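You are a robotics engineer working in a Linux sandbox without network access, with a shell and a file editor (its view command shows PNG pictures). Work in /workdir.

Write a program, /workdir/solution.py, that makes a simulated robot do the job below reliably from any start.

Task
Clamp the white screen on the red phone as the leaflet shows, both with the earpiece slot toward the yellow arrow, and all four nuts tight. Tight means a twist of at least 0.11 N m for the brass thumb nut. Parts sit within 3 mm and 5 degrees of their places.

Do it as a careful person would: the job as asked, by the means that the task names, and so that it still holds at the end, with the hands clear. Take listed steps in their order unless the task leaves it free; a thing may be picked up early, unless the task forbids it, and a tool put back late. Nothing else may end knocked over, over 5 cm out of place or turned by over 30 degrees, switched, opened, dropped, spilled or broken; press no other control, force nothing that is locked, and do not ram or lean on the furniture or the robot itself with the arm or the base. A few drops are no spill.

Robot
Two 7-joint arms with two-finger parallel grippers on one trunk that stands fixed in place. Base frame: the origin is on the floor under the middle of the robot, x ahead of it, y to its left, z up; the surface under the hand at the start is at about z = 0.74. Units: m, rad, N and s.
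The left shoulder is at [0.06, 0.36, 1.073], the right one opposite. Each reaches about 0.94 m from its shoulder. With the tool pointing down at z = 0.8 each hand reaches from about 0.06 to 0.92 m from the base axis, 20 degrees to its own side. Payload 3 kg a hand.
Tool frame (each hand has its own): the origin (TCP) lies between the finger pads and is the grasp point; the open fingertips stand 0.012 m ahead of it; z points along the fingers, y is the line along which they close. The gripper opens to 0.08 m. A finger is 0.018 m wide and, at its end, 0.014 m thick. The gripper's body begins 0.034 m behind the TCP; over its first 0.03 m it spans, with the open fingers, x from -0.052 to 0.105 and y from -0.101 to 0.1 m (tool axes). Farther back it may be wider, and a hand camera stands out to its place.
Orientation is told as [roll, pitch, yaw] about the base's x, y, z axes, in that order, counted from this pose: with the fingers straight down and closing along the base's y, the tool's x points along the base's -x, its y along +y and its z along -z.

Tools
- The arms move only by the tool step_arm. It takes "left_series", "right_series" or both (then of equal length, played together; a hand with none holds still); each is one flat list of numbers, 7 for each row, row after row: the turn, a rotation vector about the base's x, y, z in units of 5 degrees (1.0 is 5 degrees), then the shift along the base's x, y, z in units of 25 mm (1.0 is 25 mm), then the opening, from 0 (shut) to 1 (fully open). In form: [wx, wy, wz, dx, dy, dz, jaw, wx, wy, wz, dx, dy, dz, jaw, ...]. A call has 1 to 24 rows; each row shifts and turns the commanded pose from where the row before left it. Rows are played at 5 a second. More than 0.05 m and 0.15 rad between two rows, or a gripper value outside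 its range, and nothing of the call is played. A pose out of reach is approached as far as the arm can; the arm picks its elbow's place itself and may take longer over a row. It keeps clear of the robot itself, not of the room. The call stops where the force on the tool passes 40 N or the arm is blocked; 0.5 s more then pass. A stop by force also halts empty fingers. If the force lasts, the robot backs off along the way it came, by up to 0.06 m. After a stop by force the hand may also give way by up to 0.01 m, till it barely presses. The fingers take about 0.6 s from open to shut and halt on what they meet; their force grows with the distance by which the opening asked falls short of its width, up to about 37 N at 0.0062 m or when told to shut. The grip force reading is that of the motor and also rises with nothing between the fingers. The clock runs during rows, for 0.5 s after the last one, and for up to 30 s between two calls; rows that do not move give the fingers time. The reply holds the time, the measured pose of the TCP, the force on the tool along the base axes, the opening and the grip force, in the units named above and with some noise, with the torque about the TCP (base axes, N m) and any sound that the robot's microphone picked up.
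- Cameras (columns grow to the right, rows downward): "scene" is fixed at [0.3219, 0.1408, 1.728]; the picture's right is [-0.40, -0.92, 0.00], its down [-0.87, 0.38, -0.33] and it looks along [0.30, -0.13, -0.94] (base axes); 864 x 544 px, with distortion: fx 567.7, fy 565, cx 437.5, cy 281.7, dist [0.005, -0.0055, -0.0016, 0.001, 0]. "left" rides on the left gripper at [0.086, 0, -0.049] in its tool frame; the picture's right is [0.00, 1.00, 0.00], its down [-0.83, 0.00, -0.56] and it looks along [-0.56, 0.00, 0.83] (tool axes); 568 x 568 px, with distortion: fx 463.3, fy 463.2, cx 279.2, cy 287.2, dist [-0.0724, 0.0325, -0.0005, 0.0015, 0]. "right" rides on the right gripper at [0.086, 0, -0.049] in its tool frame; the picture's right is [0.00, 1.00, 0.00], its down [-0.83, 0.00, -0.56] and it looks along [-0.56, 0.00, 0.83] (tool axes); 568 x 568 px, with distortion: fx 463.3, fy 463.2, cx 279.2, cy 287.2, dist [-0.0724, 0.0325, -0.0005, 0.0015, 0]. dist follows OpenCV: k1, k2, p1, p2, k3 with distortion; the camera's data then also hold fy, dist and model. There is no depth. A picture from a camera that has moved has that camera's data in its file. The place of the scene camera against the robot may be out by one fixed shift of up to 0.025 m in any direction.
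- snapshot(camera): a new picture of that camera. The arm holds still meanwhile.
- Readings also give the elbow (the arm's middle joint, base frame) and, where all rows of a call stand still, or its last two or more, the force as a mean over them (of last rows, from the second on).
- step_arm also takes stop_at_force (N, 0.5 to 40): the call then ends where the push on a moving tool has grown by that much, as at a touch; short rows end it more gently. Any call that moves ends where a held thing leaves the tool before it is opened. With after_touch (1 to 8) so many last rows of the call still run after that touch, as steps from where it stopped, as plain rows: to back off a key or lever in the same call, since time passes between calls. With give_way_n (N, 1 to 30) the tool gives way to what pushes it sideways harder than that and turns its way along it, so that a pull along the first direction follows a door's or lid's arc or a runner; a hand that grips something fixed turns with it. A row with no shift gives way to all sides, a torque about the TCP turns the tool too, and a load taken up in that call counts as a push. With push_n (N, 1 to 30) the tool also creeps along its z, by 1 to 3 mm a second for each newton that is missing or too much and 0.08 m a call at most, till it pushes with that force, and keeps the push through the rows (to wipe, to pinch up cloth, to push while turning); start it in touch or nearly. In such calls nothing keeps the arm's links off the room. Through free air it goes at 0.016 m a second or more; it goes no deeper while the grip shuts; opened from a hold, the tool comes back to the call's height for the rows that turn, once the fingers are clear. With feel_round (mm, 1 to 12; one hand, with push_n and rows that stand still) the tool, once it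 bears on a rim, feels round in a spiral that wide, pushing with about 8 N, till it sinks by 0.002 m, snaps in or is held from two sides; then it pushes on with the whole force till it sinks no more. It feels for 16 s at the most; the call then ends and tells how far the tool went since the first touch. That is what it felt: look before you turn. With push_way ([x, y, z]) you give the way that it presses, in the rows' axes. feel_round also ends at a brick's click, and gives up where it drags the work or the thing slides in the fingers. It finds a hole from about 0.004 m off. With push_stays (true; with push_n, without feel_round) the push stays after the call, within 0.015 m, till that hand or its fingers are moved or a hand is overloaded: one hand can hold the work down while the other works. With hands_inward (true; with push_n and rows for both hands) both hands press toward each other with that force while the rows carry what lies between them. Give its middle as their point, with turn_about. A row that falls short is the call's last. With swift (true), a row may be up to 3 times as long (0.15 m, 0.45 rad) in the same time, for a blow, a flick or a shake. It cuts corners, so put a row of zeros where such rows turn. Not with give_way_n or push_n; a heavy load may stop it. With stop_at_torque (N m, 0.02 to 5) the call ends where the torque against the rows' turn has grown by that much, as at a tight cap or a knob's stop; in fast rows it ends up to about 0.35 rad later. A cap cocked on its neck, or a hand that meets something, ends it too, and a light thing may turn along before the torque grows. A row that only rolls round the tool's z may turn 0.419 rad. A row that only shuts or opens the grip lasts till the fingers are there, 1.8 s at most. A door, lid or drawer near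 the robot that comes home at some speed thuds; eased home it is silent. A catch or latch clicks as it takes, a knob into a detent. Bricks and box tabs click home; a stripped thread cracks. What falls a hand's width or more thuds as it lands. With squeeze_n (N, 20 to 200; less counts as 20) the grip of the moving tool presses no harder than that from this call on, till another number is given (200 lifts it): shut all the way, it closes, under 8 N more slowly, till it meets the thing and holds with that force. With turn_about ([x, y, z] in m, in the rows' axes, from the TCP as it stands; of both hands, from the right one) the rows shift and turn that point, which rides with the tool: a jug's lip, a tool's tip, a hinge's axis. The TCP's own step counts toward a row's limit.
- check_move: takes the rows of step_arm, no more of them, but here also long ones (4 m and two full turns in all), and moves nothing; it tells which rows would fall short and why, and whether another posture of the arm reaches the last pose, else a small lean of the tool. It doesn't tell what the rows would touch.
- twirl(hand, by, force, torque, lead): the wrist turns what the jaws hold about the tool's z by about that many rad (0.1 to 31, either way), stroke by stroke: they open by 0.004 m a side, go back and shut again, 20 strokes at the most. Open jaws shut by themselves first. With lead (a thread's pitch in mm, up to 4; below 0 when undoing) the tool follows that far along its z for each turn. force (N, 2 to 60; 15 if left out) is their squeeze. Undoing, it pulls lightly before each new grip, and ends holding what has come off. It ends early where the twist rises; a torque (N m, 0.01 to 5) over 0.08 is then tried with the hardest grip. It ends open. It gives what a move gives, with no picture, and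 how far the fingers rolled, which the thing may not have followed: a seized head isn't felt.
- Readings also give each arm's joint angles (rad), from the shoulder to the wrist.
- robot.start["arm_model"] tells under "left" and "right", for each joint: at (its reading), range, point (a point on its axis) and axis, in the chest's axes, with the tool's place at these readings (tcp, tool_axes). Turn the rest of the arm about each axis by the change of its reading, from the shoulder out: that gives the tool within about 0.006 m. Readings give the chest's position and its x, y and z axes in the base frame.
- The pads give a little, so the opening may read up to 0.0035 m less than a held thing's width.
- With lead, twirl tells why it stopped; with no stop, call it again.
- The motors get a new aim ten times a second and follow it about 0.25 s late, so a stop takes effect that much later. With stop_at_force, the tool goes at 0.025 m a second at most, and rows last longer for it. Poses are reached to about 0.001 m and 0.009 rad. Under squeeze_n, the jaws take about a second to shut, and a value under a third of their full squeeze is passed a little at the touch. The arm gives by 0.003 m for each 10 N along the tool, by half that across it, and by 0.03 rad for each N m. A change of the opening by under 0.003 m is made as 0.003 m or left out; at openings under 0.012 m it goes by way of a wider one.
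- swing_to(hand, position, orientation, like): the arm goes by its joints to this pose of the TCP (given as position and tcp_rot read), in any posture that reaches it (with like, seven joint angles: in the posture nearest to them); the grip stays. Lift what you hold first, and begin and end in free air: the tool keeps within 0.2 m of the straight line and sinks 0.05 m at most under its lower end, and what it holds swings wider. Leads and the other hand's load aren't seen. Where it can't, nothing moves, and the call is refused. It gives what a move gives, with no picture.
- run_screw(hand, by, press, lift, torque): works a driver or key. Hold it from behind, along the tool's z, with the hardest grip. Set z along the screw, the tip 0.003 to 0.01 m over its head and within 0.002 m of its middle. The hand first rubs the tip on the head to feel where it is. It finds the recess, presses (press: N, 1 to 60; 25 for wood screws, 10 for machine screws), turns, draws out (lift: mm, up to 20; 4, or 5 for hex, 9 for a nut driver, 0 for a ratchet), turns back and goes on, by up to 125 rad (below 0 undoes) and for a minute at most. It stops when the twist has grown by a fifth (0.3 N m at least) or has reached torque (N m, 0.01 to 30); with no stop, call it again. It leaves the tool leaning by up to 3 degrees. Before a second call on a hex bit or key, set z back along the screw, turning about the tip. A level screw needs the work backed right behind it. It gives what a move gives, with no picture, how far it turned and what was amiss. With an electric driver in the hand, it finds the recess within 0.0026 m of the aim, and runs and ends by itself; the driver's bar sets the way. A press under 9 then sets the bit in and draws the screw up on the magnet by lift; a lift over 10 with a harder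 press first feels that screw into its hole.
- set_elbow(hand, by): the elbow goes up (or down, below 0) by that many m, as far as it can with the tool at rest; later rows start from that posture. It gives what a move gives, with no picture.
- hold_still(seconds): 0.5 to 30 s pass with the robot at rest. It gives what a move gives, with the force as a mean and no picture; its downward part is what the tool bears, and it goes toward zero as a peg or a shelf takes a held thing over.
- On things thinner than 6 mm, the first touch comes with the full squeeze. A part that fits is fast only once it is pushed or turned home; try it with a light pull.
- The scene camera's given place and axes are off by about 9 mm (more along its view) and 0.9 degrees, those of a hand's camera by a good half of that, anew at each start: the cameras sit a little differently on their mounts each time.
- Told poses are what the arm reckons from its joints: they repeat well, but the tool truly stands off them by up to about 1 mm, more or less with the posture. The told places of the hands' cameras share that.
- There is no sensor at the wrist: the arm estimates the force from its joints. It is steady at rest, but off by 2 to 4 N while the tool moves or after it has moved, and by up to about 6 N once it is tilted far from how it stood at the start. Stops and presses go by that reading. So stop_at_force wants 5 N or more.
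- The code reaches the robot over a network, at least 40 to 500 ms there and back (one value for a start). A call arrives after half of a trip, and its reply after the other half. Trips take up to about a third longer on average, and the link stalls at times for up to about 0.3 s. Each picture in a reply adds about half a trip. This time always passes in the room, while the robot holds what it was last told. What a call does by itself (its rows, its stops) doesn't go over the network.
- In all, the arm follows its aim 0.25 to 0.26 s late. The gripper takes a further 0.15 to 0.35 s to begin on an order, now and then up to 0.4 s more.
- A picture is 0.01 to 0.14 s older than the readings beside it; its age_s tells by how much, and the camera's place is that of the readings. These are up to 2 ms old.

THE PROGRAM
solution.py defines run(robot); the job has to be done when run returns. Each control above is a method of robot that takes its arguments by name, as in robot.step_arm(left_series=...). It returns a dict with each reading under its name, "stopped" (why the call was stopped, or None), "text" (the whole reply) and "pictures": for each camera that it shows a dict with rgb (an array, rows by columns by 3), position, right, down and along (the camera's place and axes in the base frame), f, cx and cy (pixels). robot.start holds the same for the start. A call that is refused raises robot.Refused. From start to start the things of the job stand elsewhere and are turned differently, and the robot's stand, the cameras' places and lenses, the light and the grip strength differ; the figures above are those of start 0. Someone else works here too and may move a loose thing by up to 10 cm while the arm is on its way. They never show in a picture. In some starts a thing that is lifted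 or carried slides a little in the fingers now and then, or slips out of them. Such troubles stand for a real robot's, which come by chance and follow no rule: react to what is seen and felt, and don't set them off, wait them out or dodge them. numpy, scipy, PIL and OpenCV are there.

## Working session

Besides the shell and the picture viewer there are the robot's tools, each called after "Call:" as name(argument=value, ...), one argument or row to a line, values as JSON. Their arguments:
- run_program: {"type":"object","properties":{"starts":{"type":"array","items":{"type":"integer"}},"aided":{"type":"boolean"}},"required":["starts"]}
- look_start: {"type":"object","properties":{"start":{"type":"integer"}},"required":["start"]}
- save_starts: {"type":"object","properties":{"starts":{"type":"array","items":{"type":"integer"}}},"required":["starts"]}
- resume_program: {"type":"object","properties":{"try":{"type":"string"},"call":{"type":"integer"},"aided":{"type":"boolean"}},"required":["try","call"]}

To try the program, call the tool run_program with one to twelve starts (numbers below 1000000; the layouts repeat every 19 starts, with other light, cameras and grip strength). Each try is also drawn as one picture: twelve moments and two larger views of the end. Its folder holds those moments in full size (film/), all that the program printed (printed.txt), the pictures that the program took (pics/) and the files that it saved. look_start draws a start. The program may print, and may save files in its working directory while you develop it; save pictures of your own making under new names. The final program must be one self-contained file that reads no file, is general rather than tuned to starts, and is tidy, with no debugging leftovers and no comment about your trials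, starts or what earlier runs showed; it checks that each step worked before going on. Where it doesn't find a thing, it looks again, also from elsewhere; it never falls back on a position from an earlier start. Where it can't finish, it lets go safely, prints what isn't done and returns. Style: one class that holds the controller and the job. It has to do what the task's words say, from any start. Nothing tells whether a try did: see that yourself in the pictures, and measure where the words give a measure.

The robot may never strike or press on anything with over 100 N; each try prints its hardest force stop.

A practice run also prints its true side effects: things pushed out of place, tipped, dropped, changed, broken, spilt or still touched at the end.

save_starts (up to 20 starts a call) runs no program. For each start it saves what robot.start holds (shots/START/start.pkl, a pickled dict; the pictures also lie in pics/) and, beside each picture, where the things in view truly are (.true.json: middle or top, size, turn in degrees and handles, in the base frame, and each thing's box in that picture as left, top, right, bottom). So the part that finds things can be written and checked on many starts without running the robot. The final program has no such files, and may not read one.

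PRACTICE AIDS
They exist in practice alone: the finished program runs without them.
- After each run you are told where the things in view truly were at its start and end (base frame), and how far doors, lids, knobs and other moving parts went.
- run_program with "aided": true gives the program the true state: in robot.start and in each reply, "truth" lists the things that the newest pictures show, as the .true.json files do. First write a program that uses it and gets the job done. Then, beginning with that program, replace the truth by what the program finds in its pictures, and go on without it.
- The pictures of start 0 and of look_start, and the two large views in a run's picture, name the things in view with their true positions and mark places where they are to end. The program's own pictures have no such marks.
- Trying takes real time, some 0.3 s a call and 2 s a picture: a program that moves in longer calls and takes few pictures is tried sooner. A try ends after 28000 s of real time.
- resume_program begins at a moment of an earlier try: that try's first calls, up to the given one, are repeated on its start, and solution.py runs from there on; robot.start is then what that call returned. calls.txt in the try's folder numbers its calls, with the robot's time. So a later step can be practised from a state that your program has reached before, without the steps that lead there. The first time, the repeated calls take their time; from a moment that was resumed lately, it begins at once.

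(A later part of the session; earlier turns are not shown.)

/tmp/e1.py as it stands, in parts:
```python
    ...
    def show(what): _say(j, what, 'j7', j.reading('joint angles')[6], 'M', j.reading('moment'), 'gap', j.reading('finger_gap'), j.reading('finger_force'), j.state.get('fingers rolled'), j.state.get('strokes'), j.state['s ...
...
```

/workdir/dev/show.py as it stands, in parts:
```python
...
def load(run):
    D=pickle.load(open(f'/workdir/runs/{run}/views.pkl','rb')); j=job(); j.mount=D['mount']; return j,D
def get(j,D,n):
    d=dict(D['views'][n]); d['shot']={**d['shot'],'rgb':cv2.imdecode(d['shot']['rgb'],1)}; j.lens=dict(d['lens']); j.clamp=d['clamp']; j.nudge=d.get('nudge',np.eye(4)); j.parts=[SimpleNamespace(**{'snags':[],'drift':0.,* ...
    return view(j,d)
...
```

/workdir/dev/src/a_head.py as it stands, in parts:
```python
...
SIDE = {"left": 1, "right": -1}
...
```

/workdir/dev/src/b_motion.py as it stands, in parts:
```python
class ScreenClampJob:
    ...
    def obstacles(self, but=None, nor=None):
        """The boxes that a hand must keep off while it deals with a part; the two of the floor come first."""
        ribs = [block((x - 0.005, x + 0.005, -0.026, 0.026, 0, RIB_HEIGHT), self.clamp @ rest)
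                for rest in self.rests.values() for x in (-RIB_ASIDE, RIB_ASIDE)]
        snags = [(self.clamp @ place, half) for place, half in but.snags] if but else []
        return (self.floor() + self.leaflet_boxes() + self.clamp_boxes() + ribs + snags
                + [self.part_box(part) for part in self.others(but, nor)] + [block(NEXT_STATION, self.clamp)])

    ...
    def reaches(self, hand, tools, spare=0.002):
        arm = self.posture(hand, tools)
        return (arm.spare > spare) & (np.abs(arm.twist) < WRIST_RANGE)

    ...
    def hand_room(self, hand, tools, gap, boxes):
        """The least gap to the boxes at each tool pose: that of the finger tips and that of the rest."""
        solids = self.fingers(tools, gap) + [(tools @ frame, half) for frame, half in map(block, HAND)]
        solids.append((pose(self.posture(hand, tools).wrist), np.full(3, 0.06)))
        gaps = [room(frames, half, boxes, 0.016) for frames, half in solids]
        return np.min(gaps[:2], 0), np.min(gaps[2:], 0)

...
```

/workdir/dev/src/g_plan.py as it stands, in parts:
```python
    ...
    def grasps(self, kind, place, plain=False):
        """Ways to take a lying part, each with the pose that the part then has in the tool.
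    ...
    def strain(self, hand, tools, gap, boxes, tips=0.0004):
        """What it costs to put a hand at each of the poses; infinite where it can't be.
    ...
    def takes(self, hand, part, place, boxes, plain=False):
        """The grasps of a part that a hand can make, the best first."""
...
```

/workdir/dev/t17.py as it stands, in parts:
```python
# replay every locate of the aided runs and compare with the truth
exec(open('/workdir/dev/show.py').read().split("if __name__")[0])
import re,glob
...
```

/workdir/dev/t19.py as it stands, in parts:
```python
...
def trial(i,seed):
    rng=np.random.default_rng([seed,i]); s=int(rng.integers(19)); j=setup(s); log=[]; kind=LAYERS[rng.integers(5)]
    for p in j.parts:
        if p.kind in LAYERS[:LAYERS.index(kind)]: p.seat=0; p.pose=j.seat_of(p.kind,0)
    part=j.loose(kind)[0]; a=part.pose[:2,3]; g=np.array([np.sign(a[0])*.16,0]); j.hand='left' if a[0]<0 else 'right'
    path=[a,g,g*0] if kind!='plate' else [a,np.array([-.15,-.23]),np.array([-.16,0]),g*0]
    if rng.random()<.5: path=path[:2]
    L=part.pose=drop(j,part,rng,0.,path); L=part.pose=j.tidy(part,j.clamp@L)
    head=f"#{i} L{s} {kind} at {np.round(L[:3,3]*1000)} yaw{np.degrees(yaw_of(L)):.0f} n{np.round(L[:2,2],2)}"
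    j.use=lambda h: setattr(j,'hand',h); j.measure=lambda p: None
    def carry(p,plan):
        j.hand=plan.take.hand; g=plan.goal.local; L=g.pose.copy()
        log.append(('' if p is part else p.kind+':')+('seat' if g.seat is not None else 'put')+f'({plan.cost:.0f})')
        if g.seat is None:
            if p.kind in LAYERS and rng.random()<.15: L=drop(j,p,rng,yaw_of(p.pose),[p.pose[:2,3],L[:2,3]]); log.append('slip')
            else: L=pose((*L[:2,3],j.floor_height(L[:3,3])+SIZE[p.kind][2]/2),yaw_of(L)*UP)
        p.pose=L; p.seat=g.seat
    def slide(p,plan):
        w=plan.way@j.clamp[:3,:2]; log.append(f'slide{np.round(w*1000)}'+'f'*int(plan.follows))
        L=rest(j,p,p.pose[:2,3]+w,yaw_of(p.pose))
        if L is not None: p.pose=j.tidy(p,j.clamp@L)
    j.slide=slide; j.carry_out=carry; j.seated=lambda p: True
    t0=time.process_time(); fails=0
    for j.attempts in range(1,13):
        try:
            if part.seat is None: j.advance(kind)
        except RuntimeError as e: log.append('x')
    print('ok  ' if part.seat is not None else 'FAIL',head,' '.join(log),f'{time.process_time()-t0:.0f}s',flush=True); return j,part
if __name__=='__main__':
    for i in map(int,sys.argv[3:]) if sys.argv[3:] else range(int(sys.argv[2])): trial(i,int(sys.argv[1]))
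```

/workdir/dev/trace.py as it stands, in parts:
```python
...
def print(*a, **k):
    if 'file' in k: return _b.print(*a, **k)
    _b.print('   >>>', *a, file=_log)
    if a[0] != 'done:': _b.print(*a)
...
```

```bash
cd /workdir; cat > /tmp/d1.py <<'EOF'
exec(open('/workdir/dev/t19.py').read().split("if __name__")[0].replace("for j.attempts in range(1,13)","for j.attempts in ()"))
def why(j,part):
    b=j.obstacles(part); P=j.clamp@part.pose
    for hand in SIDE:
        g=j.grasps(part.kind,P); c=j.strain(hand,g.tool,g.gap,b); T=j.takes(hand,part,P,b)
        r=j.reaches(hand,g.tool); tf,f=j.hand_room(hand,g.tool,g.gap,b[:2]); t,rs=j.hand_room(hand,g.tool,g.gap,b[2:])
        print('  ',hand,'grasps',len(c),'reach',r.sum(),'tipfloor',(tf>.0004).sum(),'floor',(f>0).sum(),'tip',(t>.0004).sum(),'rest',(rs>0).sum(),'tip&tipfloor',((tf>.0004)&(t>.0004)).sum(),'all',np.isfinite(c).sum(),'takes',len(T), 'best tf',np.round(1000*tf[(t>.0004)&(rs>0)&(f>0)&r].max(initial=-1),2))
        for k in T[:3]: L=np.linalg.inv(j.clamp)@k.tool; print('      ',np.round(L[:3,3]*1000,1),L[:3,2],round(k.cost,2),round(k.askew,2),'hold',np.round(k.hold[:3,3]*1000,1),k.hold[:3,2])
for seed,i in ((1,45),(1,60),(1,79),(1,121),(1,128),(2,26),(2,77)):
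    j,part=trial(i,seed); why(j,part)
exec(open('/workdir/dev/show.py').read().split("if __name__")[0].split('\n',1)[1])
j,D=load('021_start112'); get(j,D,41); j.hand='left'; part=[p for p in j.parts if p.kind=='screen'][0]; print(part.pose); why(j,part)
EOF
python3 /tmp/d1.py | cut -c1-170
```

```text
FAIL #45 L2 screen at [-187.  -75.    8.] yaw-3 n[0.01 0.22]  0s
   left grasps 980 reach 774 tipfloor 98 floor 980 tip 600 rest 943 tip&tipfloor 60 all 49 takes 49 best tf 0.76
       [-186.7  -74.9   12.8] [ 0.  0. -1.] 1.25 0.22 hold [0.  0.  5.2] [-0.  0. -1.]
       [-201.7  -74.1   12.8] [ 0.  0. -1.] 1.48 0.22 hold [-15.   -0.    5.2] [-0.  0. -1.]
       [-186.7  -74.9   14.1] [-0.169   0.0088 -0.9856] 1.59 0.22 hold [-1.1 -0.   6.4] [ 0.1692  0.     -0.9856]
   right grasps 980 reach 140 tipfloor 98 floor 980 tip 600 rest 943 tip&tipfloor 60 all 8 takes 8 best tf 0.76
       [-186.7  -74.9   14.1] [-0.169   0.0088 -0.9856] 1.91 0.22 hold [ 1.1 -0.   6.4] [-0.1692 -0.     -0.9856]
       [-144.7  -77.    12.8] [ 0.  0. -1.] 2.22 0.22 hold [-42.    0.    5.2] [-0. -0. -1.]
       [-201.7  -74.1   14.1] [-0.169   0.0088 -0.9856] 2.25 0.22 hold [15.9 -0.   3.9] [-0.1692 -0.     -0.9856]
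FAIL #60 L5 screen at [-167.  -43.    8.] yaw-9 n[-0.04 -0.23]  0s
   left grasps 980 reach 806 tipfloor 98 floor 980 tip 587 rest 831 tip&tipfloor 56 all 43 takes 43 best tf 0.77
       [-137.   -47.4   12.8] [ 0.  0. -1.] 1.77 0.23 hold [30.   0.   4.9] [ 0. -0. -1.]
       [-196.2  -37.6   12.8] [ 0.  0. -1.] 1.78 0.23 hold [-30.    0.    4.9] [ 0. -0. -1.]
       [-196.2  -37.6   12.8] [ 0.  0. -1.] 1.96 0.23 hold [30.   0.   4.9] [ 0. -0. -1.]
   right grasps 980 reach 148 tipfloor 98 floor 980 tip 587 rest 831 tip&tipfloor 56 all 0 takes 0 best tf -0.05
FAIL #79 L5 screen at [-184.  -72.    7.] yaw-4 n[0.01 0.21]  0s
   left grasps 980 reach 716 tipfloor 98 floor 980 tip 618 rest 918 tip&tipfloor 59 all 43 takes 43 best tf 0.75
       [-198.8  -71.2   12.8] [ 0.  0. -1.] 1.41 0.21 hold [-15.    0.    5.5] [ 0. -0. -1.]
       [-213.7  -70.1   12.8] [ 0.  0. -1.] 1.64 0.21 hold [-30.    0.    5.5] [ 0. -0. -1.]
       [-198.8  -71.2   14.1] [-0.1687  0.0121 -0.9856] 1.75 0.21 hold [-15.9   0.    4.2] [ 0.1692  0.     -0.9856]
   right grasps 980 reach 138 tipfloor 98 floor 980 tip 618 rest 918 tip&tipfloor 59 all 6 takes 6 best tf 0.75
       [-141.9  -75.3   12.8] [ 0.  0. -1.] 2.07 0.21 hold [-42.    0.    5.5] [-0.  0. -1.]
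       [-198.8  -71.2   14.1] [-0.1687  0.0121 -0.9856] 2.18 0.21 hold [15.9  0.   4.2] [-0.1692 -0.     -0.9856]
       [-183.8  -72.3   14.1] [-0.1687  0.0121 -0.9856] 2.34 0.21 hold [ 1.2 -0.   6.7] [-0.1692 -0.     -0.9856]
FAIL #121 L3 green pad at [-189.   21.    9.] yaw-4 n[-0.   0.2]  0s
   left grasps 1470 reach 1398 tipfloor 802 floor 1470 tip 0 rest 1060 tip&tipfloor 0 all 0 takes 0 best tf -1000.0
   right grasps 1470 reach 0 tipfloor 802 floor 1470 tip 0 rest 1060 tip&tipfloor 0 all 0 takes 0 best tf -1000.0
FAIL #128 L13 phone at [200. -77.  11.] yaw-5 n[0.   0.19]  0s
   left grasps 1470 reach 501 tipfloor 977 floor 1470 tip 0 rest 1389 tip&tipfloor 0 all 0 takes 0 best tf -1000.0
   right grasps 1470 reach 747 tipfloor 977 floor 1470 tip 0 rest 1389 tip&tipfloor 0 all 0 takes 0 best tf -1000.0
FAIL #26 L8 screen at [-164.  -41.    8.] yaw-20 n[-0.08 -0.23]  0s
   left grasps 980 reach 906 tipfloor 98 floor 980 tip 416 rest 879 tip&tipfloor 30 all 24 takes 24 best tf 0.79
       [-203.5  -27.2   12.8] [ 0.  0. -1.] 2.05 0.24 hold [-42.   -0.    4.5] [ 0. -0. -1.]
       [-203.5  -27.2   12.8] [ 0.  0. -1.] 2.2 0.24 hold [42.   0.   4.5] [ 0.  0. -1.]
       [-124.3  -55.3   12.8] [ 0.  0. -1.] 2.36 0.24 hold [42.   0.   4.5] [ 0. -0. -1.]
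   right grasps 980 reach 322 tipfloor 98 floor 980 tip 416 rest 879 tip&tipfloor 30 all 8 takes 8 best tf 0.79
       [-203.5  -27.2   12.8] [ 0.  0. -1.] 2.37 0.24 hold [42.   0.   4.5] [ 0.  0. -1.]
       [-124.3  -55.3   12.8] [ 0.  0. -1.] 2.61 0.24 hold [-42.    0.    4.5] [ 0.  0. -1.]
       [-124.3  -55.3   14.1] [ 0.1594 -0.0566 -0.9856] 2.63 0.24 hold [-42.4   0.   -1.3] [ 0.1692  0.     -0.9856]
FAIL #77 L17 phone at [189. -84.  12.] yaw-2 n[0.   0.25]  0s
   left grasps 1470 reach 527 tipfloor 788 floor 1470 tip 0 rest 1167 tip&tipfloor 0 all 0 takes 0 best tf -1000.0
   right grasps 1470 reach 783 tipfloor 788 floor 1470 tip 0 rest 1167 tip&tipfloor 0 all 0 takes 0 best tf -1000.0
[[ 0.9759 -0.2125 -0.0495 -0.1755]
 [ 0.2181  0.9559  0.1969 -0.0726]
 [ 0.0055 -0.203   0.9792  0.007 ]
 [ 0.      0.      0.      1.    ]]
   left grasps 980 reach 496 tipfloor 70 floor 980 tip 496 rest 859 tip&tipfloor 18 all 8 takes 8 best tf 0.77
       [-134.5  -63.5   12.8] [ 0.  0. -1.] 1.76 0.2 hold [42.   0.   5.8] [ 0.0055  0.     -1.    ]
       [-134.5  -63.5   14.1] [ 0.1651  0.0369 -0.9856] 2.11 0.2 hold [42.6 -0.  -0. ] [-0.1638  0.     -0.9865]
       [-134.5  -63.5   14.1] [-0.1651 -0.0369 -0.9856] 2.18 0.2 hold [40.2 -0.  14.2] [ 0.1746  0.     -0.9846]
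   right grasps 980 reach 148 tipfloor 70 floor 980 tip 496 rest 859 tip&tipfloor 18 all 1 takes 1 best tf 0.77
       [-134.5  -63.5   14.1] [ 0.1651  0.0369 -0.9856] 3.36 0.2 hold [-42.6   0.   -0. ] [ 0.1638 -0.     -0.9865]
```

```bash
cd /workdir && ls dev dev/src && wc -l dev/src/* && cat dev/build.py
```

```text
dev:
__pycache__
a.png
b.png
build.py
cal0.npy
collect.py
ed.py
fit0.py
lib0.py
m0.png
m1.png
m2.png
m3.png
m4.png
mont.py
off.py
resume.py
show.py
src
src_014
src_015
src_016
src_019
t1.py
t10.py
t11.py
t12.py
t13.py
t14.py
t15.py
t16.py
t17.py
t18.py
t19.py
t2.py
t3.py
t4.py
t5.py
t6.py
t7.py
t8.py
t9.py
trace.py
truth.py

dev/src:
a2_shapes.py
a_head.py
b_motion.py
c_view.py
d_fit.py
e_spot.py
f_measure.py
g_plan.py
h_job.py
   70 dev/src/a2_shapes.py
  218 dev/src/a_head.py
  261 dev/src/b_motion.py
   49 dev/src/c_view.py
   85 dev/src/d_fit.py
   92 dev/src/e_spot.py
  276 dev/src/f_measure.py
  261 dev/src/g_plan.py
  452 dev/src/h_job.py
 1764 total
import sys,os
d='/workdir/dev/src/'
s=''.join(open(d+f).read() for f in sorted(os.listdir(d),key=lambda f:f.replace('_','0')) if f.endswith('.py'))
o=dict(DROP=0,FAST=0,SEED=0); o.update(a.split('=') for a in sys.argv[1:] if '=' in a)
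if 'plain' not in sys.argv: s+='\n'+''.join(f'{k} = {v}\n' for k,v in o.items())+open('/workdir/dev/trace.py').read()
compile(s,'solution.py','exec'); open('/workdir/solution.py','w').write(s); print(len(s.splitlines()),'lines',o)
```

```bash
cd /workdir && cat dev/src/a_head* dev/src/a2_shapes*
```

```text
"""Clamp the white screen on the red phone, as the leaflet shows.

The layers go into the clamp in the leaflet's order, the two bars go over the
studs, and the four thumb nuts are run down and then tightened crosswise.
Every place comes from the cameras. Poses are 4 x 4 matrices in the base frame;
a box is a pose with its half sizes. The clamp's own frame has x along its
length, y away from the robot and z up from the top of the work board.
"""
from functools import partial
from itertools import product
from types import SimpleNamespace

import cv2
import numpy as np
from scipy.spatial.transform import Rotation

# The robot. SIDE is the sign of each arm's y.
SIDE = {"left": 1, "right": -1}
SHOULDER = np.array([0.06, 0.36, 1.073])
ARM_LENGTH, WRIST_BACK, WRIST_ASIDE = 0.7194, 0.207, 0.088
WRIST_MIDDLE, WRIST_RANGE = 0.785, 2.5
TIP, FULL_GAP, MOST_LEAN = 0.012, 0.08, 0.95
# A place for the left tool with the elbow right over the shoulder, and an arm's joint angles there.
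EASY_PLACE, EASY_JOINTS = np.array([0.565, 0.2, 1.02]), [0.3, 0.0, 0.0, 2.2, 0.0, 0.93, 0.3]
UP = np.array([0.0, 0.0, 1.0])
DOWN = np.diag([-1.0, 1.0, -1.0, 1.0])
# Gripper body, its plug, the camera and the flange: x, y and z limits in the tool frame.
HAND = [(-0.030, 0.030, -0.103, 0.103, -0.100, -0.032),
        (-0.054, 0.000, -0.022, 0.022, -0.100, -0.033),
        (0.000, 0.106, -0.022, 0.022, -0.120, -0.033),
        (-0.052, 0.052, -0.052, 0.052, -0.250, -0.100)]

# The parts: x along the length (toward the earpiece), z up.
LAYERS = ("green pad", "phone", "screen", "orange pad", "plate")
SIZE = {"green pad": (0.124, 0.058, 0.005), "phone": (0.124, 0.058, 0.008),
        "screen": (0.121, 0.055, 0.003), "orange pad": (0.124, 0.058, 0.005),
        "plate": (0.124, 0.058, 0.008), "bar": (0.104, 0.016, 0.009),
        "nut": (0.0236, 0.0236, 0.015), "clamp": (0.180, 0.112, 0.014)}
GENTLE = ("green pad", "phone", "screen", "orange pad")
COUNT = {**dict.fromkeys(LAYERS, 1), "bar": 2, "nut": 4}
COLLAR_RADIUS, COLLAR_HEIGHT = 0.007, 0.004
# Rectangles printed on a part's top: from x, to x, half width.
MARKINGS = {"phone": [(-0.0369, 0.0195, 0.0206), (0.0246, 0.0467, 0.0207), (0.0493, 0.0546, 0.008),
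                      (-0.0571, 0.0571, 0.0245)],
            "screen": [(-0.0453, 0.0445, 0.0243)]}
# How a thing looks against the grey bench: nested rectangles, each given by its inset and
# its colour as (brightness, red over green, green over blue), in logarithms.
LOOKS = {"clamp": [(0, 0, (0.0, -0.3, -0.4))],
         "green pad": [(0, 0, (0.0, -0.6, 0.45))],
         "orange pad": [(0, 0, (0.0, 0.6, 0.85))],
         "phone": [(0, 0, (0.0, 0.6, 0.2)), (0.003, 0.003, (0.45, 0.1, 0.25)),
                   (0.018, 0.008, (-0.1, -0.1, 0.1))],
         "screen": [(0, 0, (0.45, 0, 0)), (0.0155, 0.0035, (-0.8, 0, 0))],
         "plate": [(0, 0, (0.35, 0, 0))],
         "bar": [(0, 0, (-0.55, 0, 0))],
         "nut": [(0, 0, (0.0, 0.2, 0.9))]}
# The least and the most of a part's top that is green, that is yellow and that is black.
SHARES = {"green pad": ((0.6, 0, 0), (1, 0.3, 0.3)), "orange pad": ((0, 0.6, 0), (0.3, 1, 0.3)),
          "phone": ((0.06, 0, 0), (0.4, 0.3, 1)), "screen": ((0, 0, 0.1), (0.06, 0.3, 1)),
          "plate": ((0, 0, 0), (0.06, 0.3, 0.2)), "bar": ((0, 0, 0.4), (0.2, 0.3, 1)),
          "nut": ((0, 0.5, 0), (0.3, 1, 0.4))}
# What tells a thing's front end: its place along x, and the colour that it has more of.
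FRONT_MARK = {"clamp": (0.079, (0, 1, 1)), "phone": (0.052, (-1, 0, 0)), "screen": (0.0525, (-1, 0, 0))}
TO_TINTS = np.array([[1 / 3, 1, 0], [1 / 3, -1, 1], [1 / 3, 0, -1]], "f4")

# The fixture, in the clamp's frame.
TABLE_HEIGHT, BOARD_THICKNESS = 0.74, 0.006
BOARD = (-0.34, 0.34, -0.17, 0.35, -0.1, 0.0)
TABLE = (-2.0, 2.0, -2.0, 2.0, -0.1, -BOARD_THICKNESS)
NEXT_STATION = (0.44, 0.9, -0.15, 0.5, -0.1, 0.09)
RIB_ASIDE, RIB_HEIGHT = 0.04, 0.008
STUDS = [(-0.036, -0.042), (0.036, 0.042), (0.036, -0.042), (-0.036, 0.042)]
SHOULDER_TOP, STUD_TOP, GUIDE_TOP = 0.042, 0.062, 0.038
STACK_TOP = SIZE["clamp"][2] + sum(SIZE[kind][2] for kind in LAYERS)
LEAFLET_FOOT, LEAFLET_HALF_WIDTH, LEAFLET_SLANT, LEAFLET_LEAN = 0.1525, 0.21, 0.282, 0.35

# The thread: a nut set on its stud sinks to THREAD_START, then runs down by LEAD mm a turn.
THREAD_START, LEAD, NUT_HOLD = 0.057, 1.0, 0.009
# Twists in N m: that of a nut that bears, and those that make it tight, with a margin over the 0.11 asked.
SNUG, TIGHT = 0.06, (0.2, 0.17, 0.15)

# The share of an outline that pictures must bear out.
SURE, LIKELY, FAINT = 0.48, 0.33, 0.25
ATTEMPTS = 24


def pose(position=(0, 0, 0), turn=(0, 0, 0)):
    """Poses from positions and rotation vectors (one or many)."""
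    position, turn = np.broadcast_arrays(np.array(position, float), np.array(turn, float))
    out = np.zeros(position.shape[:-1] + (4, 4))
    out[..., :3, :3] = Rotation.from_rotvec(turn.copy()).as_matrix()
    out[..., :3, 3] = position
    out[..., 3, 3] = 1
    return out


def heading(yaw, pitch=0.0, roll=0.0):
    """Tool orientations, counted from fingers down and closing along y."""
    angles = np.stack(np.broadcast_arrays(roll, pitch, yaw), -1)
    return pose(turn=Rotation.from_euler("xyz", angles).as_rotvec()) @ DOWN


def shifted(poses, by):
    out = poses.copy()
    out[..., :3, 3] += by
    return out


def carried(frame, points):
    """Points of a frame, in the frame's parent."""
    return np.asarray(points) @ frame[:3, :3].T + frame[:3, 3]


def turn_of(poses):
    return Rotation.from_matrix(poses[..., :3, :3]).as_rotvec()


def yaw_of(place):
    return np.arctan2(place[1, 0], place[0, 0])


def length(vectors):
    return np.linalg.norm(vectors, axis=-1)


def unit(vectors):
    return vectors / np.maximum(length(vectors), 1e-9)[..., None]


def dot(a, b):
    return np.sum(a * b, -1)


def angle_between(a, b):
    return np.arccos(np.clip(dot(unit(a), unit(b)), -1, 1))


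def swing(a, b):
    """The shortest rotation vector that takes direction a to direction b."""
    return unit(np.cross(a, b)) * angle_between(a, b)[..., None]


def wrapped(angle):
    return (angle + np.pi) % (2 * np.pi) - np.pi


def block(limits, frame=np.eye(4)):
    """A box from its x, y and z limits in a frame."""
    low, high = np.reshape(limits, (3, 2)).T
    return frame @ pose((low + high) / 2), (high - low) / 2


def separation(pose_a, half_a, pose_b, half_b):
    """Gaps between pairs of boxes along their best separating axis; below 0 they overlap."""
    r = pose_a[:, :3, :3].transpose(0, 2, 1) @ pose_b[:, :3, :3]
    t = np.einsum("nji,nj->ni", pose_a[:, :3, :3], pose_b[:, :3, 3] - pose_a[:, :3, 3])
    q = np.abs(r)
    faces_a = np.abs(t) - half_a - np.einsum("nij,nj->ni", q, half_b)
    faces_b = np.abs(np.einsum("ni,nij->nj", t, r)) - half_b - np.einsum("ni,nij->nj", half_a, q)
    i, j = [1, 2, 0], [2, 0, 1]
    edges = (np.abs(t[:, j, None] * r[:, i] - t[:, i, None] * r[:, j])
             - half_a[:, i, None] * q[:, j] - half_a[:, j, None] * q[:, i]
             - half_b[:, None, i] * q[:, :, j] - half_b[:, None, j] * q[:, :, i])
    edges = np.where(q < 0.999, edges / np.sqrt(np.maximum(1 - r * r, 1e-3)), -1.0)
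    return np.max([faces_a.max(1), faces_b.max(1), edges.max((1, 2))], 0)


def room(poses, half, boxes, enough=0.03):
    """The least gap between a box at each of the poses and the other boxes."""
    others, halves = np.array([b[0] for b in boxes]), np.array([b[1] for b in boxes])
    half = np.broadcast_to(half, (len(poses), 3))
    extent = np.einsum("nij,nj->ni", np.abs(poses[:, :3, :3]), half)
    extents = np.einsum("nij,nj->ni", np.abs(others[:, :3, :3]), halves)
    near = [np.abs(poses[:, i, 3, None] - others[:, i, 3]) - extent[:, i, None] < extents[:, i] + enough for i in range(3)]
    a, b = np.nonzero(near[0] & near[1] & near[2])
    out = np.full(len(poses), enough)
    np.minimum.at(out, a, separation(poses[a], half[a], others[b], halves[b]))
    return out


def gap_under(kind, place, boxes, most=0.012):
    """How far a part at a pose could sink before it meets one of the boxes."""
    drops = np.arange(-0.008, most, 0.00025)
    half = np.array(SIZE[kind]) / 2 - (0.002, 0.002, 0)
    free = room(pose(np.outer(-drops, UP)) @ place, half, boxes, 0.001) > 0
    return drops[-1 if free.all() else np.argmin(free)]


def steady(kind, place, boxes):
    """Whether a level part is borne on every side of its middle."""
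    half, sides = np.array(SIZE[kind]) / 2, np.array([(1, 0, 0), (-1, 0, 0), (0, 1, 0), (0, -1, 0)])
    halves = shifted(place @ pose(0.55 * sides * half), -0.001 * UP)
    return room(halves, half * (1 - 0.55 * np.abs(sides)), boxes).max() < 0


def laid_flat(kind, place, boxes, leeway):
    """The pose, levelled and set on what is under it, if no end of the part moves more than the leeway; else None."""
    flat = pose(place[:3, 3], yaw_of(place) * UP) @ pose(turn=(np.pi * (place[2, 2] < 0), 0, 0))
    gap = gap_under(kind, flat, boxes)
    level = abs(place[2, 2]) > 0.9 and np.all(np.abs(place[2, :2]) * SIZE[kind][:2] < leeway)
    return shifted(flat, -gap * UP) if level and abs(gap) < leeway else None


def blocked(origin, points, boxes):
    """Whether a box lies on each line from the origin to the points."""
    ways = points - origin
    directions = unit(ways)
    hit = np.zeros(len(points), bool)
    for frame, half in boxes:
        middle = frame[:3, 3] - origin
        near = np.flatnonzero(middle @ middle - (directions @ middle) ** 2 < half @ half)
        start, way = -middle @ frame[:3, :3], ways[near] @ frame[:3, :3] + 1e-12
        one, two = (-half - start) / way, (half - start) / way
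        enter, leave = np.minimum(one, two).max(1), np.maximum(one, two).min(1)
        hit[near] |= (enter < leave) & (enter < 1) & (leave > 0)
    return hit


def stress_of(kind):
    """How much each tint counts in telling a thing: brightness little, where colour will do."""
    return np.array([1 if any(tint[0] for *_, tint in LOOKS[kind]) else 0.2, 1, 1], "f4")


def template(kind, x, y, border):
    """A thing's tints, less their mean, at points of its top's plane, and which points lie on it or its border."""
    half = np.array(SIZE[kind]) / 2
    u, v = (np.hypot(x, y),) * 2 if kind == "nut" else (np.abs(x), np.abs(y))
    window = ((u < half[0] + border) & (v < half[1] + border)).astype("f4")
    pattern = np.zeros(x.shape + (3,), "f4")
    for inset_x, inset_y, tint in LOOKS[kind]:
        pattern[(u < half[0] - inset_x) & (v < half[1] - inset_y)] = tint * stress_of(kind)
    return (pattern - pattern[window > 0].mean(0)) * window[..., None], window


def outline(kind):
    """Points on a thing's edges, each with its tangent and the normals of its two faces."""
    rows = []
    half = np.array(SIZE[kind]) / 2

    def line(a, b, one=UP, two=UP, spacing=0.005):
        a, b = np.array(a, float), np.array(b, float)
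        count = max(int(length(b - a) / spacing), 2)
        rows.extend((a + (b - a) * (i + 0.5) / count, unit(b - a), one, two) for i in range(count))

    def polygon(corners, z):
        for a, b in zip(corners, corners[1:] + corners[:1]):
            line((*a, z), (*b, z), spacing=0.004)

    def ring(centre, radius, face, count, wall=True):
        for angle in np.arange(count) * 2 * np.pi / count:
            out = np.array([np.cos(angle), np.sin(angle), 0])
            rows.append((centre + radius * out, np.cross(UP, out), face * UP, out if wall else face * UP))

    def wall(centre, radius, heights):
        for angle, z in product(np.arange(24) * np.pi / 12, heights):
            one, out, two = (np.array([np.cos(a), np.sin(a), 0]) for a in angle + np.array([-1, 0, 1]) * np.pi / 24)
            rows.append((centre + radius * out + z * UP, UP, one, two))

    if kind == "nut":
        waist = COLLAR_HEIGHT - half[2]
        ring(half[2] * UP, half[0], 1, 24)
        ring(waist * UP, half[0], -1, 24)
        wall(0 * UP, half[0], np.linspace(waist + 0.002, half[2] - 0.002, 3))
        ring(-half[2] * UP, COLLAR_RADIUS, -1, 16)
        wall(0 * UP, COLLAR_RADIUS, (waist - 0.002,))
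        for face in (1, -1):
            ring(face * half[2] * UP, 0.0032, face, 12, wall=False)
        return np.array(rows)

    middle = half[2] * UP if kind == "clamp" else 0 * UP
    rounded = 0.001 if kind == "bar" else 0.008
    axes = np.eye(3)
    for run, one, two in ((0, 1, 2), (1, 0, 2), (2, 0, 1))[:3 if kind == "bar" else 2]:
        for a, b in product((-1, 1), repeat=2):
            centre = middle + a * half[one] * axes[one] + b * half[two] * axes[two]
            way = (half[run] - rounded) * axes[run]
            line(centre - way, centre + way, a * axes[one], b * axes[two], 0.007 if run == 0 else 0.002)
    if kind == "bar":
        for x, face in product((-0.042, 0.042), (1, -1)):
            ring(np.array([x, 0, face * half[2]]), 0.004, face, 16, wall=False)
    if kind == "clamp":
        for x, y in STUDS:
            ring(np.array([x, y, SHOULDER_TOP]), 0.0065, 1, 16, wall=False)
    for x0, x1, y in MARKINGS.get(kind, ()):
        polygon([(x0, -y), (x1, -y), (x1, y), (x0, y)], half[2])
    return np.array(rows)
```

```bash
cd /workdir && cat dev/src/g_plan*
```

```text
    # ----------------------------------------------------------------- planning

    def grasps(self, kind, place, plain=False):
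        """Ways to take a lying part, each with the pose that the part then has in the tool.

        Where the hand has little room, its jaws may stand askew or off to one side:
        they turn and slide the part into line as they close.
        """
        size = np.array(SIZE[kind])
        on_side = kind == "bar" and abs(place[2, 1]) > abs(place[2, 2])
        fallen = kind == "nut" and place[2, 2] < 0.95
        across, width, height = (place[:3, 2], size[2], size[1]) if on_side else (place[:3, 1], size[1], size[2])
        base, slope = yaw_of(place), np.arcsin(across[2]) * (kind != "nut")
        skews = slides = asides = rolls = (0,)
        pitches = (0, -0.17, 0.17, -0.33, 0.33, 0.5, 0.66)
        if kind == "nut":
            skews, asides = np.arange(24) * np.pi / 24, (0, -0.012, 0.012, -0.023, 0.023)
            pitches += (-0.08, 0.08, -0.25, 0.25, -0.4)
            depths = (0.006, 0.004) if fallen else (0.003, 0)
        elif kind == "bar":
            skews, slides = np.r_[0, 0.3:1.15:0.16, -0.3:-1.15:-0.16], (0, -0.018, 0.018, -0.034, 0.034, -0.046, 0.046)
            asides, rolls = (0, -0.012, 0.012, -0.023, 0.023), {0, round(slope, 1)}
            depths = (0.0055, 0.002, -0.001) if on_side else (0.003, 0.0005, -0.002)
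        else:
            slides = (0, -0.015, 0.015, -0.03, 0.03, -0.042, 0.042)
            rolls = {0, round(slope, 1), round(slope / 2, 1), -0.04, 0.04}
            depths = {max(height / 2 - 0.0015, 0.002), height / 2 - 0.001, 0.0023 - height / 2}
        if plain:
            skews, slides, asides, rolls, pitches = skews[::6 if kind == "nut" else 99], (0,), (0,), (0,), (0,)
        end, skew, slide, aside, pitch, roll, depth = np.array(
            list(product((1, -1), skews, slides, asides, pitches, rolls, depths))).T
        tools = heading(base + skew + np.pi * (end < 0), pitch, roll * end)
        closing = tools[:, :3, 1]
        width = np.full(len(tools), width)
        if kind == "nut":
            facing = closing @ place[:3, 2]
            by_faces = np.abs(facing) > 0.9
            across = np.where(by_faces[:, None], place[:3, 2], unit(closing - np.outer(facing, place[:3, 2])))
            width[by_faces] = size[2]
        turn = swing(across * np.sign(dot(across, closing))[:, None], closing)
        askew = length(turn)
        point = place[:3, 3] + np.outer(slide, place[:3, 0])
        middle = point + aside[:, None] * closing
        gap = (width + 0.018 * np.sin(askew)) / np.maximum(np.cos(askew), 0.1) + 2 * np.abs(aside) + 0.014
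        tilt, uneven = np.abs(tools[:, 2, :3]), np.abs(roll - slope)
        rise = tilt[:, 2] * TIP + tilt[:, 0] * 0.009 - uneven * width / 2 - depth
        tools = shifted(tools, middle + np.outer(rise, UP))
        after = pose(middle, turn) @ pose(-point) @ place
        if kind == "nut":
            spin = np.arctan2(-dot(closing, after[:, :3, 0]), dot(closing, after[:, :3, 1]))
            after = after @ pose(turn=np.outer(spin * ~by_faces, UP))
        level = abs(place[2, 2]) > 0.99 or on_side
        good = (gap < FULL_GAP + 0.005) & (height / 2 + depth > 0.0021) & (level | (aside == 0))
        good &= askew < (0.3 if kind == "nut" else 1.15 if kind == "bar" and level else 0.45)
        cost = ((0.1 if fallen else 2) * np.abs(pitch) + 15 * np.abs(slide) + 40 * np.abs(aside) + 6 * askew
                + 2 * np.abs(roll) - 150 * depth)
        return SimpleNamespace(tool=tools[good], hold=(np.linalg.inv(tools) @ after)[good], after=after[good],
                               gap=np.minimum(gap[good], FULL_GAP), cost=cost[good], askew=askew[good],
                               width=width[good], shoved=((askew > 0.25) & (kind not in LAYERS) | (aside != 0))[good])

    def strain(self, hand, tools, gap, boxes, tips=0.0004):
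        """What it costs to put a hand at each of the poses; infinite where it can't be.

        After attempts that led nowhere, chance gets a say, so that other ways are tried.
        """
        cost = np.full(len(tools), np.inf)
        good = np.flatnonzero(tools[:, 2, 2] < -np.cos(MOST_LEAN))
        good = good[self.reaches(hand, tools[good])] if len(good) else good
        tools, gap = tools[good], np.broadcast_to(gap, cost.shape)[good]
        if len(good):
            arm = self.posture(hand, tools)
            tip_floor, floor = self.hand_room(hand, tools, gap, boxes[:2])
            tip, rest = self.hand_room(hand, tools, gap, boxes[2:])
            tight = np.maximum(1 - rest / 0.01, 0) + np.maximum(1 - tip / 0.004, 0) + np.maximum(1 - floor / 0.005, 0)
            awkward = 0.1 * np.abs(arm.twist) + 0.3 * np.maximum(1 - arm.spare / 0.03, 0)
            whim = np.clip(0.25 * (self.attempts - 4), 0, 1.5) * self.chance.random(len(good))
            clear = (np.minimum(tip, tip_floor) > tips) & (np.minimum(rest, floor) > 0)
            cost[good] = np.where(clear, tight + awkward + whim, np.inf)
        return cost

    def takes(self, hand, part, place, boxes, plain=False):
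        """The grasps of a part that a hand can make, the best first."""
        grasps = self.grasps(part.kind, place, plain)
        cost = grasps.cost + self.strain(hand, grasps.tool, grasps.gap, boxes) + 0.3 * (hand != self.hand)
        half = np.array(SIZE[part.kind]) / 2
        for tips, size in self.fingers(grasps.tool, grasps.width)[:2]:
            cost[room(tips, size, boxes, 0.001) < -0.0003] = np.inf
        cost[grasps.shoved & (room(grasps.after, half, boxes[2:]) < 0.001)] = np.inf
        cost[grasps.shoved & (room(grasps.after, half, boxes[:1]) < -0.002)] = np.inf
        order = np.argsort(cost)[:min(np.isfinite(cost).sum(), 300)]
        for height in (0.015, 0.03, 0.045, 0.06):
            order = order[np.isfinite(self.strain(hand, shifted(grasps.tool[order], height * UP), grasps.gap[order], boxes))]
        return [SimpleNamespace(hand=hand, tool=grasps.tool[i], hold=grasps.hold[i], gap=grasps.gap[i],
                                width=grasps.width[i], askew=grasps.askew[i], cost=cost[i]) for i in order]

    def transfer(self, takes, goals, boxes):
        """The best pair of a grasp and a goal, or None. A goal is a pose for the part and its cost."""
        if not takes:
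            return None
        hand, holds = takes[0].hand, np.array([take.hold for take in takes])
        tools = (np.array([goal.pose for goal in goals]) @ np.linalg.inv(holds)[:, None]).reshape(-1, 4, 4)
        cost = np.add.outer([take.cost for take in takes], [goal.cost for goal in goals]).ravel()
        cost += self.strain(hand, tools, np.repeat([take.width + 0.008 for take in takes], len(goals)), boxes, -0.001)
        yaws = self.posture(hand, np.array([take.tool for take in takes])).yaw
        cost += 0.05 * np.abs(self.posture(hand, tools).yaw - np.repeat(yaws, len(goals)))
        best = np.argmin(cost)
        if np.isinf(cost[best]):
            return None
        return SimpleNamespace(take=takes[best // len(goals)], goal=goals[best % len(goals)], cost=cost[best])

    def seat_of(self, kind, seat):
        """The pose of a part in one of its seats, in the clamp's frame."""
        half = SIZE[kind][2] / 2
        if kind == "nut":
            return self.nudge @ pose((*STUDS[seat], STACK_TOP + SIZE["bar"][2] + half - 0.002))
        if kind == "bar":
            return self.nudge @ pose((STUDS[seat][0], 0, STACK_TOP + half), np.pi / 2 * UP)
        under = SIZE["clamp"][2] + sum(SIZE[layer][2] for layer in LAYERS[:LAYERS.index(kind)])
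        return self.nudge @ pose((under + half) * UP, self.arrow)

    def goals(self, kind, seat):
        """The poses that will do for a part in a seat; a nut may lean a little toward a far-stretched arm."""
        place = self.seat_of(kind, seat)
        ways = 12 if kind == "nut" else 1 if kind in FRONT_MARK else 2
        return [SimpleNamespace(pose=place @ pose(turn=(lean, 0, 0)) @ pose(turn=2 * np.pi * way / ways * UP),
                                cost=30 * lean, seat=seat)
                for way in range(ways) for lean in (0, 0.015, 0.03, 0.05)[:4 if kind == "nut" else 1]]

    def in_base(self, goals):
        return [SimpleNamespace(pose=self.clamp @ goal.pose, cost=goal.cost, local=goal) for goal in goals]

    def direct(self, part, place, seat, boxes, plain=False):
        """The best way to take a part from a place straight to its seat, or None."""
        plans = []
        for hand in SIDE:
            takes = [take for take in self.takes(hand, part, place, boxes, plain) if take.askew < 0.06
                     and (take.hold[2, 2] < -0.998 and abs(take.hold[0, 3]) < 0.001 if part.kind == "nut"
                          else abs(take.hold[2, 2]) > 0.8)]
            plans.append(self.transfer(takes[:40], self.in_base(self.goals(part.kind, seat)), boxes))
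        return min(filter(None, plans), key=lambda plan: plan.cost, default=None)

    def free_spots(self, part, boxes):
        """Level poses on the bare bench with room around them, in the clamp's frame, the handiest first."""
        half = np.array(SIZE[part.kind]) / 2
        x, y, yaw = np.array(list(product(np.arange(-0.3, 0.31, 0.025), np.arange(-0.31, 0.11, 0.02),
                                          np.arange(1 if part.kind == "nut" else 4) * np.pi / 4))).T
        spots = pose(np.stack([x, y, 0 * x], -1), np.outer(yaw, UP))
        corners = np.array([(a, b, 0, 1) for a, b in product(*[(-h - 0.018, h + 0.018) for h in half[:2]])])
        floor = self.floor_height(np.einsum("nij,cj->nci", spots, corners))
        spots[:, 2, 3] = floor[:, 0] + half[2]
        clear = room(self.clamp @ spots, half, boxes[2:], 0.04)
        cost = (length(spots[:, :2, 3] - part.pose[:2, 3]) + length(spots[:, :2, 3]) - 4 * clear
                + 0.03 * (yaw % (np.pi / 2) > 0.1))
        good = (np.ptp(floor, axis=1) == 0) & (clear > 0.024)
        return spots[good][np.argsort(cost[good])]

    def releases(self, kind, spot, tilted, righting=True):
        """Poses in which to let go of a part at a spot, which lay with some tilt before.

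        It may be left to tip the last bit: a bar from its side onto its face, a nut from its top onto its rim,
        from there onto rim and collar, and from there upright.
        """
        if kind == "nut":
            tilts = [tilt for tilt in (0, 0.2, 0.4, 0.55, 0.75, 0.9, 1.05, 1.7, 1.85, 1.95) if tilt < max(tilted - 0.3, 0.1)]
            turns = [(0, side * tilt, 0) for tilt in (tilts if righting else [tilted]) for side in (1, -1)[:1 + (tilted > 0.1)]]
        else:
            turns = [(tilt, 0, 0) for tilt in (0, 1.1, -1.1, 1.17, -1.17, 1.25, -1.25)[:7 if kind == "bar" else 1]]
        ways = pose(turn=np.outer(np.linspace(0, 2 * np.pi, 12 if kind == "nut" else 2, endpoint=False), UP))
        goals = []
        for turn, drop in product(turns, (0, 0.003, 0.006, 0.01) if kind == "nut" and tilted > 0.3 else (0, 0.003)):
            tilt, leaning = length(np.array(turn)), pose(turn=turn)
            lift = drop - SIZE[kind][2] / 2 - carried(leaning, self.outlines[kind][:, 0])[:, 2].min()
            cost = 4 * tilt + 1.5 * (tilt > 0.6) + (200 if kind == "nut" else 600) * drop
            goals += [SimpleNamespace(pose=place, cost=cost, seat=None) for place in shifted(spot @ ways @ leaning, lift * UP)]
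        return goals

    def detour(self, part, seat, boxes):
        """A way to put a part down at a spot from where it can go straight to its seat, or None.

        A nut that has fallen over is put down nearer to upright, or else as it lies but with room around it.
        """
        place = self.clamp @ part.pose
        tilted = angle_between(place[:3, 2], UP)
        takes = [self.takes(hand, part, place, boxes)[:80] for hand in SIDE]
        if not any(takes):
            return None
        later, spots = boxes + self.assembly(), self.free_spots(part, boxes)[:400]
        for righting in (True, False)[:1 + (part.kind == "nut" and tilted > 0.3)]:
            failures = 0
            for spot in spots:
                if length(spot[:2, 3] - part.pose[:2, 3]) < 0.03 and (tilted < 0.3 or not righting):
                    continue
                if not righting and room((self.clamp @ spot)[None], np.array(SIZE["nut"]) / 2, later[2:], 0.08)[0] < 0.06:
                    continue
                if not any(self.takes(hand, part, self.clamp @ spot, later, True) for hand in self.placers(part.kind, seat)):
                    continue
                goals = self.in_base(self.releases(part.kind, spot, tilted, righting))
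                plans = [self.transfer(some, goals, boxes) for some in takes]
                if any(plans) and self.direct(part, self.clamp @ spot, seat, boxes, True):
                    return min(filter(None, plans), key=lambda plan: plan.cost)
                failures += 1
                if failures > 60:
                    break
        return None

    def slide_way(self, part, boxes):
        """A way to draw a part along, under the finger tips, to where it can be gripped."""
        place, half = self.clamp @ part.pose, np.array(SIZE[part.kind]) / 2
        nut, offsets = part.kind == "nut", (0, -0.008, 0.008)
        base = yaw_of(self.clamp if nut else place)
        yaw, slide, aside, pitch = np.array(list(product(
            np.arange(4) * np.pi / 2, offsets if nut else np.linspace(-0.6, 0.6, 5) * half[0],
            offsets[:1 if part.kind in LAYERS else 3], (0, -0.08, 0.08, -0.15, 0.15)))).T
        top = carried(place, self.outlines[part.kind][:, 0])[:, 2].max() - place[2, 3]
        tops = carried(pose(place[:3, 3], base * UP), np.stack([slide, aside, 0 * slide], 1))
        tops[:, 2] += top if nut else slide * place[2, 0] + np.abs(place[2, 1:3]) @ np.minimum(half[1:], 0.014)
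        tools = shifted(heading(base + yaw, pitch), tops) @ pose(np.outer(0.007 * np.sign(pitch), (1, 0, 0)) - TIP * UP)
        body = half * (0.8, 0.8, 1) if nut else half
        jammed = min(room(place[None], body, boxes[2:])[0], 0.002) - 0.0015
        lying = place if nut and abs(place[2, 2]) < 0.4 else pose(place[:3, 3], base * UP)
        options = []
        for distance, turn in product((0.025, 0.04, 0.06, 0.09, 0.12, 0.16, 0.2), np.arange(8) * np.pi / 4):
            ways = np.outer(np.linspace(0, distance, int(distance / 0.005)), pose(turn=(base + turn) * UP)[:3, 0])
            track = pose(ways) @ place
            if room(track, body, boxes[2:]).min() < jammed or room(track, body, boxes[:2]).min() < -0.005:
                continue
            end = shifted(lying, ways[-1])
            end = shifted(end, -gap_under(part.kind, end, boxes, 0.06) * UP)
            if end[2, 3] > place[2, 3] + 0.002 or self.on_clamp(end) and end[2, 3] < place[2, 3] - 0.01:
                continue
            if not nut and not steady(part.kind, end, boxes):
                continue
            ease = min((take.cost for hand in SIDE for take in self.takes(hand, part, end, boxes)[:1]), default=np.inf)
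            for hand in SIDE if ease < 2.5 else ():
                cost = np.max([self.strain(hand, shifted(tools, way), 0.004, boxes, -0.001)
                               for way in (*ways[::3], ways[-1])], 0)
                follows = np.isfinite(self.strain(hand, shifted(tools, end[:3, 3] - place[:3, 3]), 0.004, boxes, -0.001))
                cost += (4 * np.abs(pitch) - 10 * slide * np.cos(turn) + 20 * np.abs(slide * np.sin(turn))
                         + 60 * np.hypot(aside, slide * nut) + 10 * distance + 0.5 * abs(np.sin(turn)) * (not nut)
                         + 0.5 * ease + 0.5 * ~follows + 0.3 * (hand != self.hand))
                best = np.argmin(cost)
                if np.isfinite(cost[best]):
                    options.append(SimpleNamespace(hand=hand, tool=tools[best], way=ways[-1], follows=follows[best],
                                                   cost=cost[best]))
            if len(options) > 6:
                break
        return min(options, key=lambda option: option.cost, default=None)

    def on_clamp(self, place):
        """Whether the middle of a thing lies over the clamp."""
        return np.all(np.abs(carried(np.linalg.inv(self.clamp @ self.nudge), place[:3, 3])[:2]) < np.array(SIZE["clamp"][:2]) / 2)

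    def placers(self, kind, seat):
        """The hands that come near enough to a seat."""
        tool = shifted(heading(0.0), (self.clamp @ self.seat_of(kind, seat))[:3, 3] + TIP * UP)
        return [hand for hand in SIDE if self.posture(hand, tool).spare > -0.008]

    def assembly(self):
        """The room that the finished job takes up over the clamp."""
        return [block((x - 0.012, x + 0.012, -0.054, 0.054, 0, 0.067), self.clamp) for x, _ in STUDS[:2]]
```

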